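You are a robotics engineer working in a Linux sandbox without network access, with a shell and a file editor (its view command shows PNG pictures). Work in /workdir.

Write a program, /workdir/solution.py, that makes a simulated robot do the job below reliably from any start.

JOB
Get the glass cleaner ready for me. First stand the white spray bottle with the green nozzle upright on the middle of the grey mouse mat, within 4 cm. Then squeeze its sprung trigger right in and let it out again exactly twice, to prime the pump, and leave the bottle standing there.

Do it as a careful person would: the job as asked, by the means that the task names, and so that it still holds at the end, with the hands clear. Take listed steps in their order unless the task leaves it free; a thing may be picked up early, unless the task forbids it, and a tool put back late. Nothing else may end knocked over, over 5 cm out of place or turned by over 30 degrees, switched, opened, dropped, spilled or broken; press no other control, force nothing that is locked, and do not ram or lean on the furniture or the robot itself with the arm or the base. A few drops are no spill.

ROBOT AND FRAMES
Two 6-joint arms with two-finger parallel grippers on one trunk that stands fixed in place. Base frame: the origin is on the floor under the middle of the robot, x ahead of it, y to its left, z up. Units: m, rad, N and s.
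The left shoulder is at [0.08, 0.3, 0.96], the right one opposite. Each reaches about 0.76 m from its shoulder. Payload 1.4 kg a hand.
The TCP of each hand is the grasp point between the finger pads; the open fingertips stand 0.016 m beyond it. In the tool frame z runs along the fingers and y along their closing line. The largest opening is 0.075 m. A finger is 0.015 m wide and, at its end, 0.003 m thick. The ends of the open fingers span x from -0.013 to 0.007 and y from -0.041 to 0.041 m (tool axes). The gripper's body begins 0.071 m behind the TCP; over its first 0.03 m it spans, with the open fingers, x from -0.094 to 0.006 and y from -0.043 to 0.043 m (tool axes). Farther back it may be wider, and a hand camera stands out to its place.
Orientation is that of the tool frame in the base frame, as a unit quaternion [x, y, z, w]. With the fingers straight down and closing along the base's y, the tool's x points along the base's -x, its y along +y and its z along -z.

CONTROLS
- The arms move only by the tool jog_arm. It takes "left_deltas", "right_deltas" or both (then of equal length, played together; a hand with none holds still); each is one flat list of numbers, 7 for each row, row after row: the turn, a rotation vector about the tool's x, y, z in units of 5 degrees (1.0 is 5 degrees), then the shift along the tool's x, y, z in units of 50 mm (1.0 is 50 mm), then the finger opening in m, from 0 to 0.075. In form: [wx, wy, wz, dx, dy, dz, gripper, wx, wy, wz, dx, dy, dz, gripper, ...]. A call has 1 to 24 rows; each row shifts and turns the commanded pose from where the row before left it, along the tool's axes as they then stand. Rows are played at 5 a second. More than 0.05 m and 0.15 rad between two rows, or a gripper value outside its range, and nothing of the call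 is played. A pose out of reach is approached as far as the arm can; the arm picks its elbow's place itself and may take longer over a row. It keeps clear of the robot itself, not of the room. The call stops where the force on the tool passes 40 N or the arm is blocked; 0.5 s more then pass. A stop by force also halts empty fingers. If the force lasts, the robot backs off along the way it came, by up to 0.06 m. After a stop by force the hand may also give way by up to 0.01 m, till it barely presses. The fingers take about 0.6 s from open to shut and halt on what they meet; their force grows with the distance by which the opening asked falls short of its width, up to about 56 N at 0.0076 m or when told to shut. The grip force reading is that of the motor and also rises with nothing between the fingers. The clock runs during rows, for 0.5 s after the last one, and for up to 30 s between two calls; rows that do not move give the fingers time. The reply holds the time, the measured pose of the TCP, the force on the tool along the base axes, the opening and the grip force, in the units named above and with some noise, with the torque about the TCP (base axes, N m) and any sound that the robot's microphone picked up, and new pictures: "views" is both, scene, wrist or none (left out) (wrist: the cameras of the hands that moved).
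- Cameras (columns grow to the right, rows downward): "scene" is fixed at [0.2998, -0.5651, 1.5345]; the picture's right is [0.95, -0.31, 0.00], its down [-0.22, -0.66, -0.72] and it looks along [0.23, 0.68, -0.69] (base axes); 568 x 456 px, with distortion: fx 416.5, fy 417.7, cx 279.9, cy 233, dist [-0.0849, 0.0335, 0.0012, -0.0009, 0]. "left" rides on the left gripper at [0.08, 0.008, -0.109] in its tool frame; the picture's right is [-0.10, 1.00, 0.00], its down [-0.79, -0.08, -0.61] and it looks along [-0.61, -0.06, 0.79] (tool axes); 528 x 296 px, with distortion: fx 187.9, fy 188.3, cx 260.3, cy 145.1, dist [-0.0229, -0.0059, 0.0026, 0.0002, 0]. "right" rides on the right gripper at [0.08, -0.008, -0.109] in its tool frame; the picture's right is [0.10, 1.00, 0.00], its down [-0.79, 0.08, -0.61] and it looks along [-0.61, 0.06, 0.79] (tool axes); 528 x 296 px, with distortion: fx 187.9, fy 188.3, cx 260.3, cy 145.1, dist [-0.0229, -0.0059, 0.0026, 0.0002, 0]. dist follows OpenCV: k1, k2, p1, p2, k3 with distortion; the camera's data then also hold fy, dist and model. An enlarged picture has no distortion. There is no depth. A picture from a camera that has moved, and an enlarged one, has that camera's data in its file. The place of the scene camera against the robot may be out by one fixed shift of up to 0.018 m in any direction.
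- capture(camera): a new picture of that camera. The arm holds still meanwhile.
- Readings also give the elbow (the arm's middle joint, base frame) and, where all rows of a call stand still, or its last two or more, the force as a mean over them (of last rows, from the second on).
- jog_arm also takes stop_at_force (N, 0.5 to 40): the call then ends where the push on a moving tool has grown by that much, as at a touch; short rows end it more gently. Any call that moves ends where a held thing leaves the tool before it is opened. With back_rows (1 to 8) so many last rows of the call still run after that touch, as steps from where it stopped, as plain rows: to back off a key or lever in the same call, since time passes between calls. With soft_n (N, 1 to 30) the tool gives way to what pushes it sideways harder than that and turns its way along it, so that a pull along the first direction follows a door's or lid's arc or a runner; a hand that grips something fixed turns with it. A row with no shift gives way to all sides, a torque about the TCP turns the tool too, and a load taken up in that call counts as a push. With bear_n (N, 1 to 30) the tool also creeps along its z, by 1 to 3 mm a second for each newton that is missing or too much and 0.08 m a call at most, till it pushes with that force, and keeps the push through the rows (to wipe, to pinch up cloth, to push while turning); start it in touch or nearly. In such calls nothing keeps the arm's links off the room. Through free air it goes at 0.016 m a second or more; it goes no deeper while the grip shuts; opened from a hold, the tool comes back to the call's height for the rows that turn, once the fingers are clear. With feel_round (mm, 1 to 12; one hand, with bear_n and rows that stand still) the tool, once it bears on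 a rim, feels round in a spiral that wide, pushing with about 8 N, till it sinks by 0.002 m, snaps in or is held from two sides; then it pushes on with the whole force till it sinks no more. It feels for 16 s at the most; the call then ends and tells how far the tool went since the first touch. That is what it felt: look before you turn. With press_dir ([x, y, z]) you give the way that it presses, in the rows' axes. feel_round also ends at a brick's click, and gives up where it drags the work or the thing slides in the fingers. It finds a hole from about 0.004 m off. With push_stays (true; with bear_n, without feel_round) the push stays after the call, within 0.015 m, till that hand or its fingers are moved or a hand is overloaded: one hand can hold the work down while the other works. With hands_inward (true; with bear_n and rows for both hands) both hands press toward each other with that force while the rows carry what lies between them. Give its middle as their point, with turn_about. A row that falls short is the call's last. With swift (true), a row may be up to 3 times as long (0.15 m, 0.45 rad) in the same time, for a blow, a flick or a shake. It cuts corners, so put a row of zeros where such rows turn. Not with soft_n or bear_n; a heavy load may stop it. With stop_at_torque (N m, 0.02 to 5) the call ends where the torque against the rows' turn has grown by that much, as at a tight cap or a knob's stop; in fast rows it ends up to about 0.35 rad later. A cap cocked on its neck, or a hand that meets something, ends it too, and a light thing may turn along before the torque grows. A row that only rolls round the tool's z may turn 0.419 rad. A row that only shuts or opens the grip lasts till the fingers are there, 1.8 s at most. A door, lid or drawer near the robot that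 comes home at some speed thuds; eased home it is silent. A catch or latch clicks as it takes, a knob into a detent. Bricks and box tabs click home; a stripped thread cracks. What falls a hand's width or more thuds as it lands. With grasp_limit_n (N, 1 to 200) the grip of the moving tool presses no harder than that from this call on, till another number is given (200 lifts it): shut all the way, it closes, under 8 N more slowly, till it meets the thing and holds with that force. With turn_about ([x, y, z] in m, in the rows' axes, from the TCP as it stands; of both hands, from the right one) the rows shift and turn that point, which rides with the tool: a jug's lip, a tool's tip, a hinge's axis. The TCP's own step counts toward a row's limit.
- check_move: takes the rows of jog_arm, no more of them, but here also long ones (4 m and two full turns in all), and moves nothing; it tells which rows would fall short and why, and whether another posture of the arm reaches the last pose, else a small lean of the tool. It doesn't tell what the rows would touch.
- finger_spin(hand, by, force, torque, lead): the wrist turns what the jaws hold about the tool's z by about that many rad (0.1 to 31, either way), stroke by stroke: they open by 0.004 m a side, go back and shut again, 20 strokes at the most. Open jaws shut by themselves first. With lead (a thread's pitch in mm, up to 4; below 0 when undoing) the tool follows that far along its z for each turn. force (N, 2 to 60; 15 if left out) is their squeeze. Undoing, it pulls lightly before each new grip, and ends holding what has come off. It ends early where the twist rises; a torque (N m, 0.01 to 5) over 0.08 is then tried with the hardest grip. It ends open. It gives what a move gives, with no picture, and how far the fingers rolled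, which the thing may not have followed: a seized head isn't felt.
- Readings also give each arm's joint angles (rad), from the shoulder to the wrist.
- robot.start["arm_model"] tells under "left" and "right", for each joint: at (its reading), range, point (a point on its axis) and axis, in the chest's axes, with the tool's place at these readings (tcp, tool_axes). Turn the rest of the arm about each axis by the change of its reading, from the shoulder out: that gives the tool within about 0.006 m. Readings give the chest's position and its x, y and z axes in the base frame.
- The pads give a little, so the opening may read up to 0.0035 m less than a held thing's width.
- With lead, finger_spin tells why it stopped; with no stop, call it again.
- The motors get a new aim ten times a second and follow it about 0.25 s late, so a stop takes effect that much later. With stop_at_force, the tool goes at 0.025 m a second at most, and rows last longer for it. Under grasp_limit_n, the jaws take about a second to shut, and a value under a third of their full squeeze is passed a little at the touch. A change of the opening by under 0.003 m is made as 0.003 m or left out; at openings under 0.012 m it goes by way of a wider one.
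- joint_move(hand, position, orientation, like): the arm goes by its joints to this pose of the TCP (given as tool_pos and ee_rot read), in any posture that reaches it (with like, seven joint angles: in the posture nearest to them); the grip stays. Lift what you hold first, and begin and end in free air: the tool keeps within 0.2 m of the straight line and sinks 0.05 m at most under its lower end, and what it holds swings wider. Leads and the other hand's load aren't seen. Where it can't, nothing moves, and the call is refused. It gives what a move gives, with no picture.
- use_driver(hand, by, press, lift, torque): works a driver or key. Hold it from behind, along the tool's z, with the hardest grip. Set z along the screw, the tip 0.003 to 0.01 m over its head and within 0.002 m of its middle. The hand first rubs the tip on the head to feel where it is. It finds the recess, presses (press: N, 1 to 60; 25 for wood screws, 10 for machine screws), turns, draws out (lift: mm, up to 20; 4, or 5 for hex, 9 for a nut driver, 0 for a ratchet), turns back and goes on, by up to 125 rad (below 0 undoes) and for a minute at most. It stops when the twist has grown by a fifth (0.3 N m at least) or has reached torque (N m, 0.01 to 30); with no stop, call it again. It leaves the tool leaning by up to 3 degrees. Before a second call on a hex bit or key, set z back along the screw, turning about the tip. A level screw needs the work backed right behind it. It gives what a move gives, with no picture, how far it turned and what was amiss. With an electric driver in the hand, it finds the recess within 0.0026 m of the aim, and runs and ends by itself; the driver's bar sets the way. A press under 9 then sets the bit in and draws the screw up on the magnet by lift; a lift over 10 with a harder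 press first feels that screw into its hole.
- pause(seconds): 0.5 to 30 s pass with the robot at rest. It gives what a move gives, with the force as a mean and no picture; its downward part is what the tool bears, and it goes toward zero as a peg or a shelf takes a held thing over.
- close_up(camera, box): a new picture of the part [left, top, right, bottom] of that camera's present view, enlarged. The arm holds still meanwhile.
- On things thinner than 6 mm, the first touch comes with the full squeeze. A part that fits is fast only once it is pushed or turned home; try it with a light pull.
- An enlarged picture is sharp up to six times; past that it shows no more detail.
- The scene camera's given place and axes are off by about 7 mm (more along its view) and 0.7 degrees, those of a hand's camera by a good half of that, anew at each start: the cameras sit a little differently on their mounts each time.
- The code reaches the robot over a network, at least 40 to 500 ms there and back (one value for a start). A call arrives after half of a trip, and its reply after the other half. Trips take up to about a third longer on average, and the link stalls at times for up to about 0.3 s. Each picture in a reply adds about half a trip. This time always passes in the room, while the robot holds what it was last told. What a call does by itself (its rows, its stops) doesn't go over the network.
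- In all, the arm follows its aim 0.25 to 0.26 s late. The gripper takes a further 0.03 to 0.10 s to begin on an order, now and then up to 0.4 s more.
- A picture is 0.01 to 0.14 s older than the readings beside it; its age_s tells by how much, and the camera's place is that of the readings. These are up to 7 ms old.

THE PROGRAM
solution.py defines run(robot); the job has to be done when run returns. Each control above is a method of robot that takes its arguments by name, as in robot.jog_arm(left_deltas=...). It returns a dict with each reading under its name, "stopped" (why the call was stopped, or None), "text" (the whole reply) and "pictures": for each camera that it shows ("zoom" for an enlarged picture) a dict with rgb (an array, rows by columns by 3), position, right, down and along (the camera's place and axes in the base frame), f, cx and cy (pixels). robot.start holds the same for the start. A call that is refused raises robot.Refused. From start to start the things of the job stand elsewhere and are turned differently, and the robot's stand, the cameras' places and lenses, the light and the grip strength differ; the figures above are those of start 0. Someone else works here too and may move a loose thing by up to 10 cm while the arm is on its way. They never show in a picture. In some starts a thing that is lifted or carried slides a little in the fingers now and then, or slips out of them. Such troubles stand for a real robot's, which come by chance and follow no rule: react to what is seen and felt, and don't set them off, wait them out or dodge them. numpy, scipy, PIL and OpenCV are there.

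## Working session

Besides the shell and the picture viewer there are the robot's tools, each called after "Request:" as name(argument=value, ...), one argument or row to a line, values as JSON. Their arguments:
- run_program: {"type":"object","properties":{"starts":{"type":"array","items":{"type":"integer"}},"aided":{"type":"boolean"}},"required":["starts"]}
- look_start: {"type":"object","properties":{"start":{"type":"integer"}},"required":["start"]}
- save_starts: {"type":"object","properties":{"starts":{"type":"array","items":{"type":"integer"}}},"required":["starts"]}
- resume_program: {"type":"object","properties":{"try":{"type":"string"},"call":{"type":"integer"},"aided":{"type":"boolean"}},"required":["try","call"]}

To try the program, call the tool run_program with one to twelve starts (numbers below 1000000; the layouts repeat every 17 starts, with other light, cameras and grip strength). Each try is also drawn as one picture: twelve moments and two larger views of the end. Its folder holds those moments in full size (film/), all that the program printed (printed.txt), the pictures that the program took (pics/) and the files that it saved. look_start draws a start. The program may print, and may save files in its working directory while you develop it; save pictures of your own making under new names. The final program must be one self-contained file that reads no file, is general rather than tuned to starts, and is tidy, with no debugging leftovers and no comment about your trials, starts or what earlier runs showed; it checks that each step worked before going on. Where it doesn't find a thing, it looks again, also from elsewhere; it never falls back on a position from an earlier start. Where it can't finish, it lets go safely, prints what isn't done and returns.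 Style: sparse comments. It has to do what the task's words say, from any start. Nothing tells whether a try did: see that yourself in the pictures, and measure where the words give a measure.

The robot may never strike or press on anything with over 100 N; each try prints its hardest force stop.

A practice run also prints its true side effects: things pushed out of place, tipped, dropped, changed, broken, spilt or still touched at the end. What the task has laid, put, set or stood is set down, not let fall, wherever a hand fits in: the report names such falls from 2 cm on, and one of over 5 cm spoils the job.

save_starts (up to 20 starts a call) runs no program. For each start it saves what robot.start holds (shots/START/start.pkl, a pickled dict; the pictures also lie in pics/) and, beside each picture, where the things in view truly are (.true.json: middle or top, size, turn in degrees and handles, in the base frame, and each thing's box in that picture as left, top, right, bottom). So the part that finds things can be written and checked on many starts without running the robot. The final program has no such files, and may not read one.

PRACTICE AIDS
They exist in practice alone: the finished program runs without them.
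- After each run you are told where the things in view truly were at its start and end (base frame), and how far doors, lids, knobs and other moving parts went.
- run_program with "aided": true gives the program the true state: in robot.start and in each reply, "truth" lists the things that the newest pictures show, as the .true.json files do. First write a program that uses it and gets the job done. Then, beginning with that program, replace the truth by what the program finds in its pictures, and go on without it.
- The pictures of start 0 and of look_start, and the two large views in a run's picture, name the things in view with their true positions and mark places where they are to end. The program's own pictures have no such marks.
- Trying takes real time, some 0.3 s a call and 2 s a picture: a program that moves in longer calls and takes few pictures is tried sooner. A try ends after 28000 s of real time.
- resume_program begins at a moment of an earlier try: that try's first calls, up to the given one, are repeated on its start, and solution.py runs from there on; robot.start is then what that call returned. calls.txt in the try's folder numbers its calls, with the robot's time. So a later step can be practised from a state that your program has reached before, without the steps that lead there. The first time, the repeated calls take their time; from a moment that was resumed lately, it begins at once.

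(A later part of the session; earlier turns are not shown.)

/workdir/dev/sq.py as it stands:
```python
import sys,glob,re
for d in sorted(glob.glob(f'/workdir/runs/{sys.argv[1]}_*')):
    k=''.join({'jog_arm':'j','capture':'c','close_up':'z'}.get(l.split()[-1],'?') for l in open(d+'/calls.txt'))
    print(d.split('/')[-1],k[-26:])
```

View /workdir/runs/053_start5132/film.png

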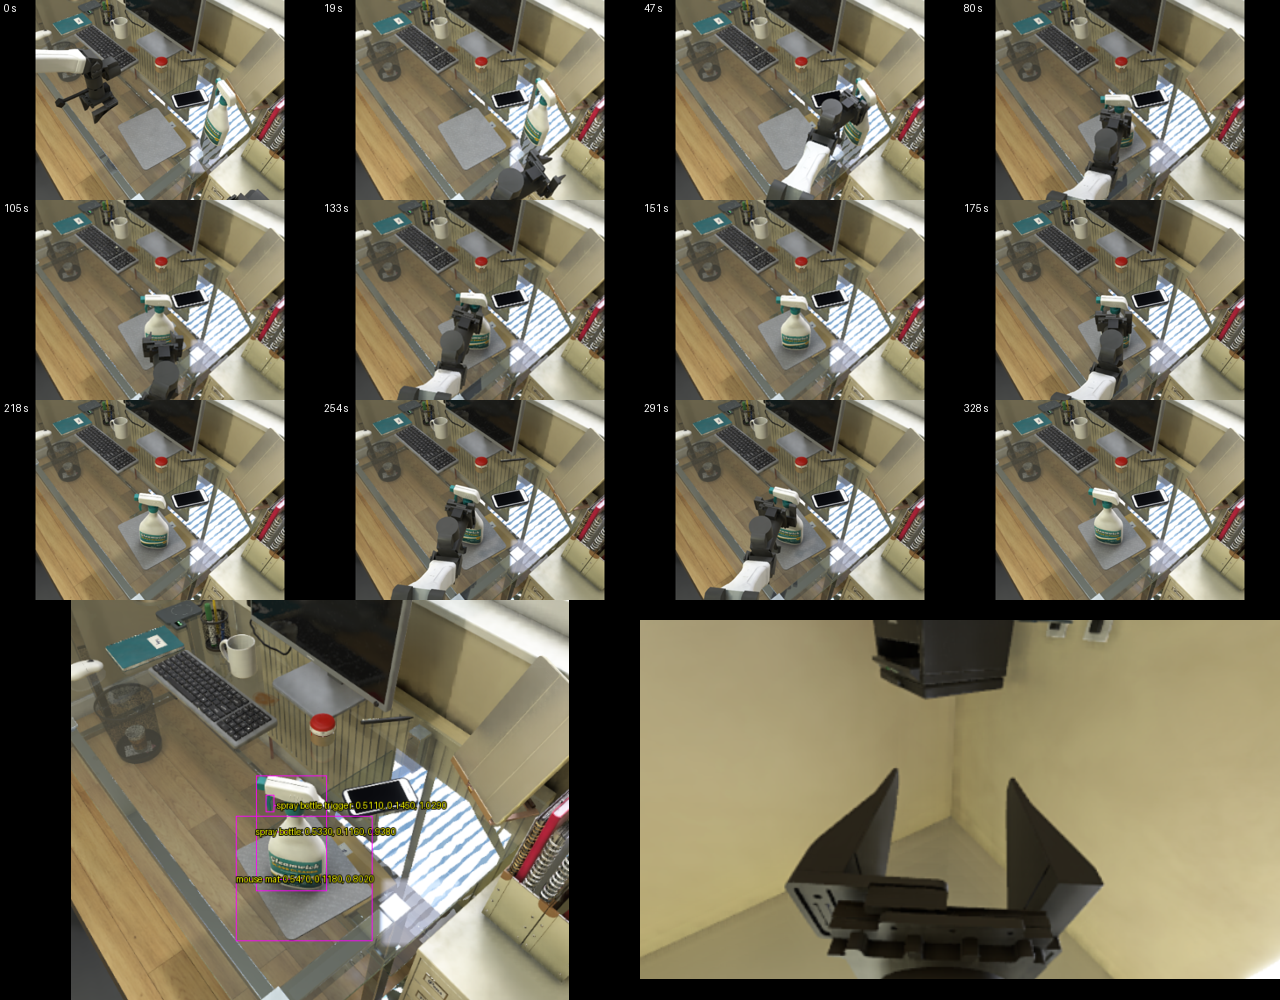

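Request:
run_program(
  starts=[5136,5137,5138,5139,5140],
)

```text
start 5136: the program ran to its end; ended at 168 s after 72 calls; force stops 0; side effects: none; picture: runs/054_start5136/film.png
truly, at the start (base frame, m): spray bottle middle [0.71, -0.129, 0.935], turned 180.0 degrees; mouse mat middle [0.521, 0.106, 0.802], turned -97.0 degrees; spray bottle trigger middle [0.746, -0.129, 1.025], turned to -0.0 degrees (shut 0.0, open 20.0); dial middle [0.78, 0.34, 0.848], turned to 0.0 degrees (shut 0.0, open 355.0); timer middle [0.78, 0.34, 0.817], turned -100.0 degrees; mobile phone middle [0.75, 0.108, 0.805], turned -115.0 degrees; yellow order book cover middle [0.651, 0.101, 0.63], turned to -0.0 degrees (shut 0.0, open 185.0); yellow order book middle [0.647, 0.1, 0.625], turned -6.0 degrees
truly, at the end (base frame, m): spray bottle middle [0.52, 0.096, 0.938], turned 116.0 degrees; mouse mat middle [0.521, 0.106, 0.802], turned -97.0 degrees; spray bottle trigger middle [0.536, 0.063, 1.029], turned to -0.0 degrees (shut 0.0, open 20.0); keyboard middle [0.65, 0.665, 0.813], turned -88.0 degrees
truly, parts that move: spray bottle trigger turns from 0 (shut) to 20 (open) degrees: -0 at the start, -0 to 20 on the way, -0 at the end; dial turns from 0 (shut) to 355 (open) degrees: 0 at the start, 0 to 0 on the way, 0 at the end; yellow order book cover turns from 0 (shut) to 185 (open) degrees: -0 at the start, -0 to -0 on the way, -0 at the end; red hardback notebook cover turns from 0 (shut) to 185 (open) degrees: -0 at the start, -0 to -0 on the way, -0 at the end; lilac notebook cover turns from 0 (shut) to 180 (open) degrees: 0 at the start, 0 to 0 on the way, 0 at the end; white notebook cover turns from 0 (shut) to 180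 (open) degrees: 0 at the start, 0 to 0 on the way, 0 at the end; red diary cover turns from 0 (shut) to 185 (open) degrees: -0 at the start, -0 to -0 on the way, -0 at the end; pink exercise book cover turns from 0 (shut) to 185 (open) degrees: -0 at the start, -0 to -0 on the way, -0 at the end
Setback: the bottle is not where it was seen
Done: the bottle stands on the middle of the mat and its pump is primed.

start 5137: the program ran to its end; ended at 218 s after 94 calls; force stops 0; side effects: none; picture: runs/054_start5137/film.png
truly, at the start (base frame, m): spray bottle middle [0.692, -0.116, 0.935], turned -150.0 degrees; mouse mat middle [0.498, 0.096, 0.802], turned 105.0 degrees; spray bottle trigger middle [0.724, -0.097, 1.025], turned to -0.0 degrees (shut 0.0, open 20.0); dial middle [0.78, 0.34, 0.848], turned to 0.0 degrees (shut 0.0, open 355.0); timer middle [0.78, 0.34, 0.817], turned -100.0 degrees; mobile phone middle [0.75, 0.108, 0.805], turned -115.0 degrees; yellow order book cover middle [0.651, 0.101, 0.63], turned to -0.0 degrees (shut 0.0, open 185.0); yellow order book middle [0.647, 0.1, 0.625], turned -6.0 degrees
truly, at the end (base frame, m): spray bottle middle [0.493, 0.092, 0.938], turned -51.0 degrees; mouse mat middle [0.498, 0.096, 0.802], turned 105.0 degrees; spray bottle trigger middle [0.47, 0.12, 1.029], turned to -0.0 degrees (shut 0.0, open 20.0)
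truly, parts that move: spray bottle trigger turns from 0 (shut) to 20 (open) degrees: -0 at the start, -0 to 20 on the way, -0 at the end; dial turns from 0 (shut) to 355 (open) degrees: 0 at the start, 0 to 0 on the way, 0 at the end; yellow order book cover turns from 0 (shut) to 185 (open) degrees: -0 at the start, -0 to -0 on the way, -0 at the end; red hardback notebook cover turns from 0 (shut) to 185 (open) degrees: -0 at the start, -0 to -0 on the way, -0 at the end; maroon notebook cover turns from 0 (shut) to 180 (open) degrees: 0 at the start, 0 to 0 on the way, 0 at the end; white notebook cover turns from 0 (shut) to 180 (open) degrees: 0 at the start, 0 to 0 on the way, 0 at the end; lilac notebook cover turns from 0 (shut) to 180 (open) degrees: 0 at the start, 0 to 0 on the way, 0 at the end; tablet cover turns from 0 (shut) to 180 (open) degrees: -0 at the start, -0 to -0 on the way, -0 at the end
Done: the bottle stands on the middle of the mat and its pump is primed.

start 5138: the program ran to its end; ended at 131 s after 56 calls; force stops 0; side effects: none; picture: runs/054_start5138/film.png
truly, at the start (base frame, m): spray bottle middle [0.627, -0.145, 0.935], turned 104.0 degrees; mouse mat middle [0.541, 0.181, 0.802], turned 24.0 degrees; spray bottle trigger middle [0.635, -0.181, 1.025], turned to -0.0 degrees (shut 0.0, open 20.0); dial middle [0.83, 0.29, 0.848], turned to 0.0 degrees (shut 0.0, open 355.0); timer middle [0.83, 0.29, 0.817], turned -100.0 degrees; keyboard middle [0.7, 0.615, 0.813], turned -88.0 degrees
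truly, at the end (base frame, m): spray bottle middle [0.542, 0.172, 0.938], turned 122.0 degrees; mouse mat middle [0.541, 0.181, 0.802], turned 24.0 degrees; spray bottle trigger middle [0.561, 0.141, 1.029], turned to -0.0 degrees (shut 0.0, open 20.0); computer mouse middle [0.48, 0.95, 0.819], turned -90.0 degrees
truly, parts that move: spray bottle trigger turns from 0 (shut) to 20 (open) degrees: -0 at the start, -0 to 20 on the way, -0 at the end; dial turns from 0 (shut) to 355 (open) degrees: 0 at the start, 0 to 0 on the way, 0 at the end; red hardback notebook cover turns from 0 (shut) to 185 (open) degrees: -0 at the start, -0 to -0 on the way, -0 at the end; yellow order book cover turns from 0 (shut) to 185 (open) degrees: -0 at the start, -0 to -0 on the way, -0 at the end; maroon notebook cover turns from 0 (shut) to 180 (open) degrees: 0 at the start, 0 to 0 on the way, 0 at the end; lilac notebook cover turns from 0 (shut) to 180 (open) degrees: 0 at the start, 0 to 0 on the way, 0 at the end; white notebook cover turns from 0 (shut) to 180 (open) degrees: 0 at the start, 0 to 0 on the way, 0 at the end; tablet cover turns from 0 (shut) to 180 (open) degrees: -0 at the start, -0 to -0 on the way, -0 at the end
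Done: the bottle stands on the middle of the mat and its pump is primed.

start 5139: the program ran to its end; ended at 147 s after 56 calls; force stops 0; side effects: none; picture: runs/054_start5139/film.png
truly, at the start (base frame, m): spray bottle middle [0.692, -0.049, 0.935], turned 144.0 degrees; mouse mat middle [0.491, 0.174, 0.802], turned -107.0 degrees; spray bottle trigger middle [0.722, -0.071, 1.025], turned to -0.0 degrees (shut 0.0, open 20.0); mobile phone middle [0.75, 0.158, 0.805], turned -115.0 degrees; yellow order book cover middle [0.651, 0.151, 0.63], turned to -0.0 degrees (shut 0.0, open 185.0); yellow order book middle [0.647, 0.15, 0.625], turned -6.0 degrees; dial middle [0.78, 0.39, 0.848], turned to 0.0 degrees (shut 0.0, open 355.0); timer middle [0.78, 0.39, 0.817], turned -100.0 degrees
truly, at the end (base frame, m): spray bottle middle [0.476, 0.17, 0.938], turned 103.0 degrees; mouse mat middle [0.491, 0.174, 0.802], turned -107.0 degrees; spray bottle trigger middle [0.485, 0.134, 1.029], turned to -0.0 degrees (shut 0.0, open 20.0); keyboard middle [0.65, 0.715, 0.813], turned -88.0 degrees
truly, parts that move: spray bottle trigger turns from 0 (shut) to 20 (open) degrees: -0 at the start, -0 to 20 on the way, -0 at the end; yellow order book cover turns from 0 (shut) to 185 (open) degrees: -0 at the start, -0 to -0 on the way, -0 at the end; dial turns from 0 (shut) to 355 (open) degrees: 0 at the start, 0 to 0 on the way, 0 at the end; red hardback notebook cover turns from 0 (shut) to 185 (open) degrees: -0 at the start, -0 to -0 on the way, -0 at the end; lilac notebook cover turns from 0 (shut) to 180 (open) degrees: 0 at the start, 0 to 0 on the way, 0 at the end; white notebook cover turns from 0 (shut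) to 180 (open) degrees: 0 at the start, 0 to 0 on the way, 0 at the end; red diary cover turns from 0 (shut) to 185 (open) degrees: -0 at the start, -0 to -0 on the way, -0 at the end; tablet cover turns from 0 (shut) to 180 (open) degrees: -0 at the start, -0 to -0 on the way, -0 at the end
Done: the bottle stands on the middle of the mat and its pump is primed.

start 5140: the program ran to its end; ended at 158 s after 72 calls; force stops 0; side effects: none; picture: runs/054_start5140/film.png
truly, at the start (base frame, m): spray bottle middle [0.752, -0.185, 0.935], turned -86.0 degrees; mouse mat middle [0.444, -0.043, 0.802], turned 92.0 degrees; spray bottle trigger middle [0.75, -0.148, 1.025], turned to -0.0 degrees (shut 0.0, open 20.0); dial middle [0.73, 0.24, 0.848], turned to 0.0 degrees (shut 0.0, open 355.0); keyboard middle [0.6, 0.565, 0.813], turned -88.0 degrees; timer middle [0.73, 0.24, 0.817], turned -100.0 degrees; mobile phone middle [0.7, 0.008, 0.805], turned -115.0 degrees; top drawer middle [0.701, -0.406, 0.595], slid to 0.0 (shut 0.0, open 0.3); red hardback notebook middle [0.84, -0.328, 0.864], turned 0.0 degrees; yellow order book cover middle [0.601, 0.001, 0.63], turned to -0.0 degrees (shut 0.0, open 185.0); lilac notebook middle [0.841, -0.349, 0.85], turned -1.0 degrees; plastic folder middle [0.842, -0.303, 0.851], turned 0.0 degrees; maroon notebook middle [0.844, -0.311, 0.849], turned 0.0 degrees; yellow order book middle [0.597, 0.0, 0.625], turned -6.0 degrees; red hardback notebook cover middle [0.843, -0.334, 0.865], turned to -0.0 degrees (shut 0.0, open 185.0)
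truly, at the end (base frame, m): spray bottle middle [0.438, -0.048, 0.938], turned -74.0 degrees; mouse mat middle [0.444, -0.043, 0.802], turned 92.0 degrees; spray bottle trigger middle [0.428, -0.013, 1.029], turned to -0.0 degrees (shut 0.0, open 20.0); keyboard middle [0.6, 0.565, 0.813], turned -88.0 degrees
truly, parts that move: spray bottle trigger turns from 0 (shut) to 20 (open) degrees: -0 at the start, -0 to 20 on the way, -0 at the end; dial turns from 0 (shut) to 355 (open) degrees: 0 at the start, 0 to 0 on the way, 0 at the end; top drawer slides from 0 (shut) to 300 (open) mm: 0 at the start, 0 to 0 on the way, 0 at the end; yellow order book cover turns from 0 (shut) to 185 (open) degrees: -0 at the start, -0 to -0 on the way, -0 at the end; red hardback notebook cover turns from 0 (shut) to 185 (open) degrees: -0 at the start, -0 to -0 on the way, -0 at the end; maroon notebook cover turns from 0 (shut) to 180 (open) degrees: 0 at the start, 0 to 0 on the way, 0 at the end; lilac notebook cover turns from 0 (shut) to 180 (open) degrees: 0 at the start, 0 to 0 on the way, 0 at the end; white notebook cover turns from 0 (shut) to 180 (open) degrees: 0 at the start, 0 to 0 on the way, 0 at the end
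Done: the bottle stands on the middle of the mat and its pump is primed.
```

```bash
cd /workdir && python3 dev/sq.py 054; cmp solution.py runs/054_start5140/solution.py && echo same; grep -n "#" solution.py | cut -c1-130; cat runs/05[34]_*/printed.txt | sort | uniq -c
```

```text
054_start5136 jjjcjjzjzjzjzcjjjzjjjzjjjc
054_start5137 jjjcjjzjzjzjzcjjjzjjjzjjjc
054_start5138 jjjcjjzjzjzjzcjjjzjjjzjjjc
054_start5139 jjzjzjzjzcjjjzjzjzjjjzjjjc
054_start5140 jjjcjjzjzjzjzcjjjzjjjzjjjc
same
23:# ---------------------------------------------------------------- geometry
68:# ---------------------------------------------------------------- pictures
157:# ---------------------------------------------------------------- the bottle
158:# Its frame: origin under the neck, x the way the nozzle points, z up. Profiles are in mm.
419:# ---------------------------------------------------------------- the mat
486:# ---------------------------------------------------------------- the fingers
487:# A finger's outline as its camera sees it, in the tool frame, with y counted from the inner face.
542:# ---------------------------------------------------------------- the arms
817:# ---------------------------------------------------------------- the job
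     17 Done: the bottle stands on the middle of the mat and its pump is primed.
      1 Setback: the bottle is not where it was seen
      1 Setback: the bottle is out of this hand's reach
      1 Setback: the wrist cannot carry the bottle in this grip
```

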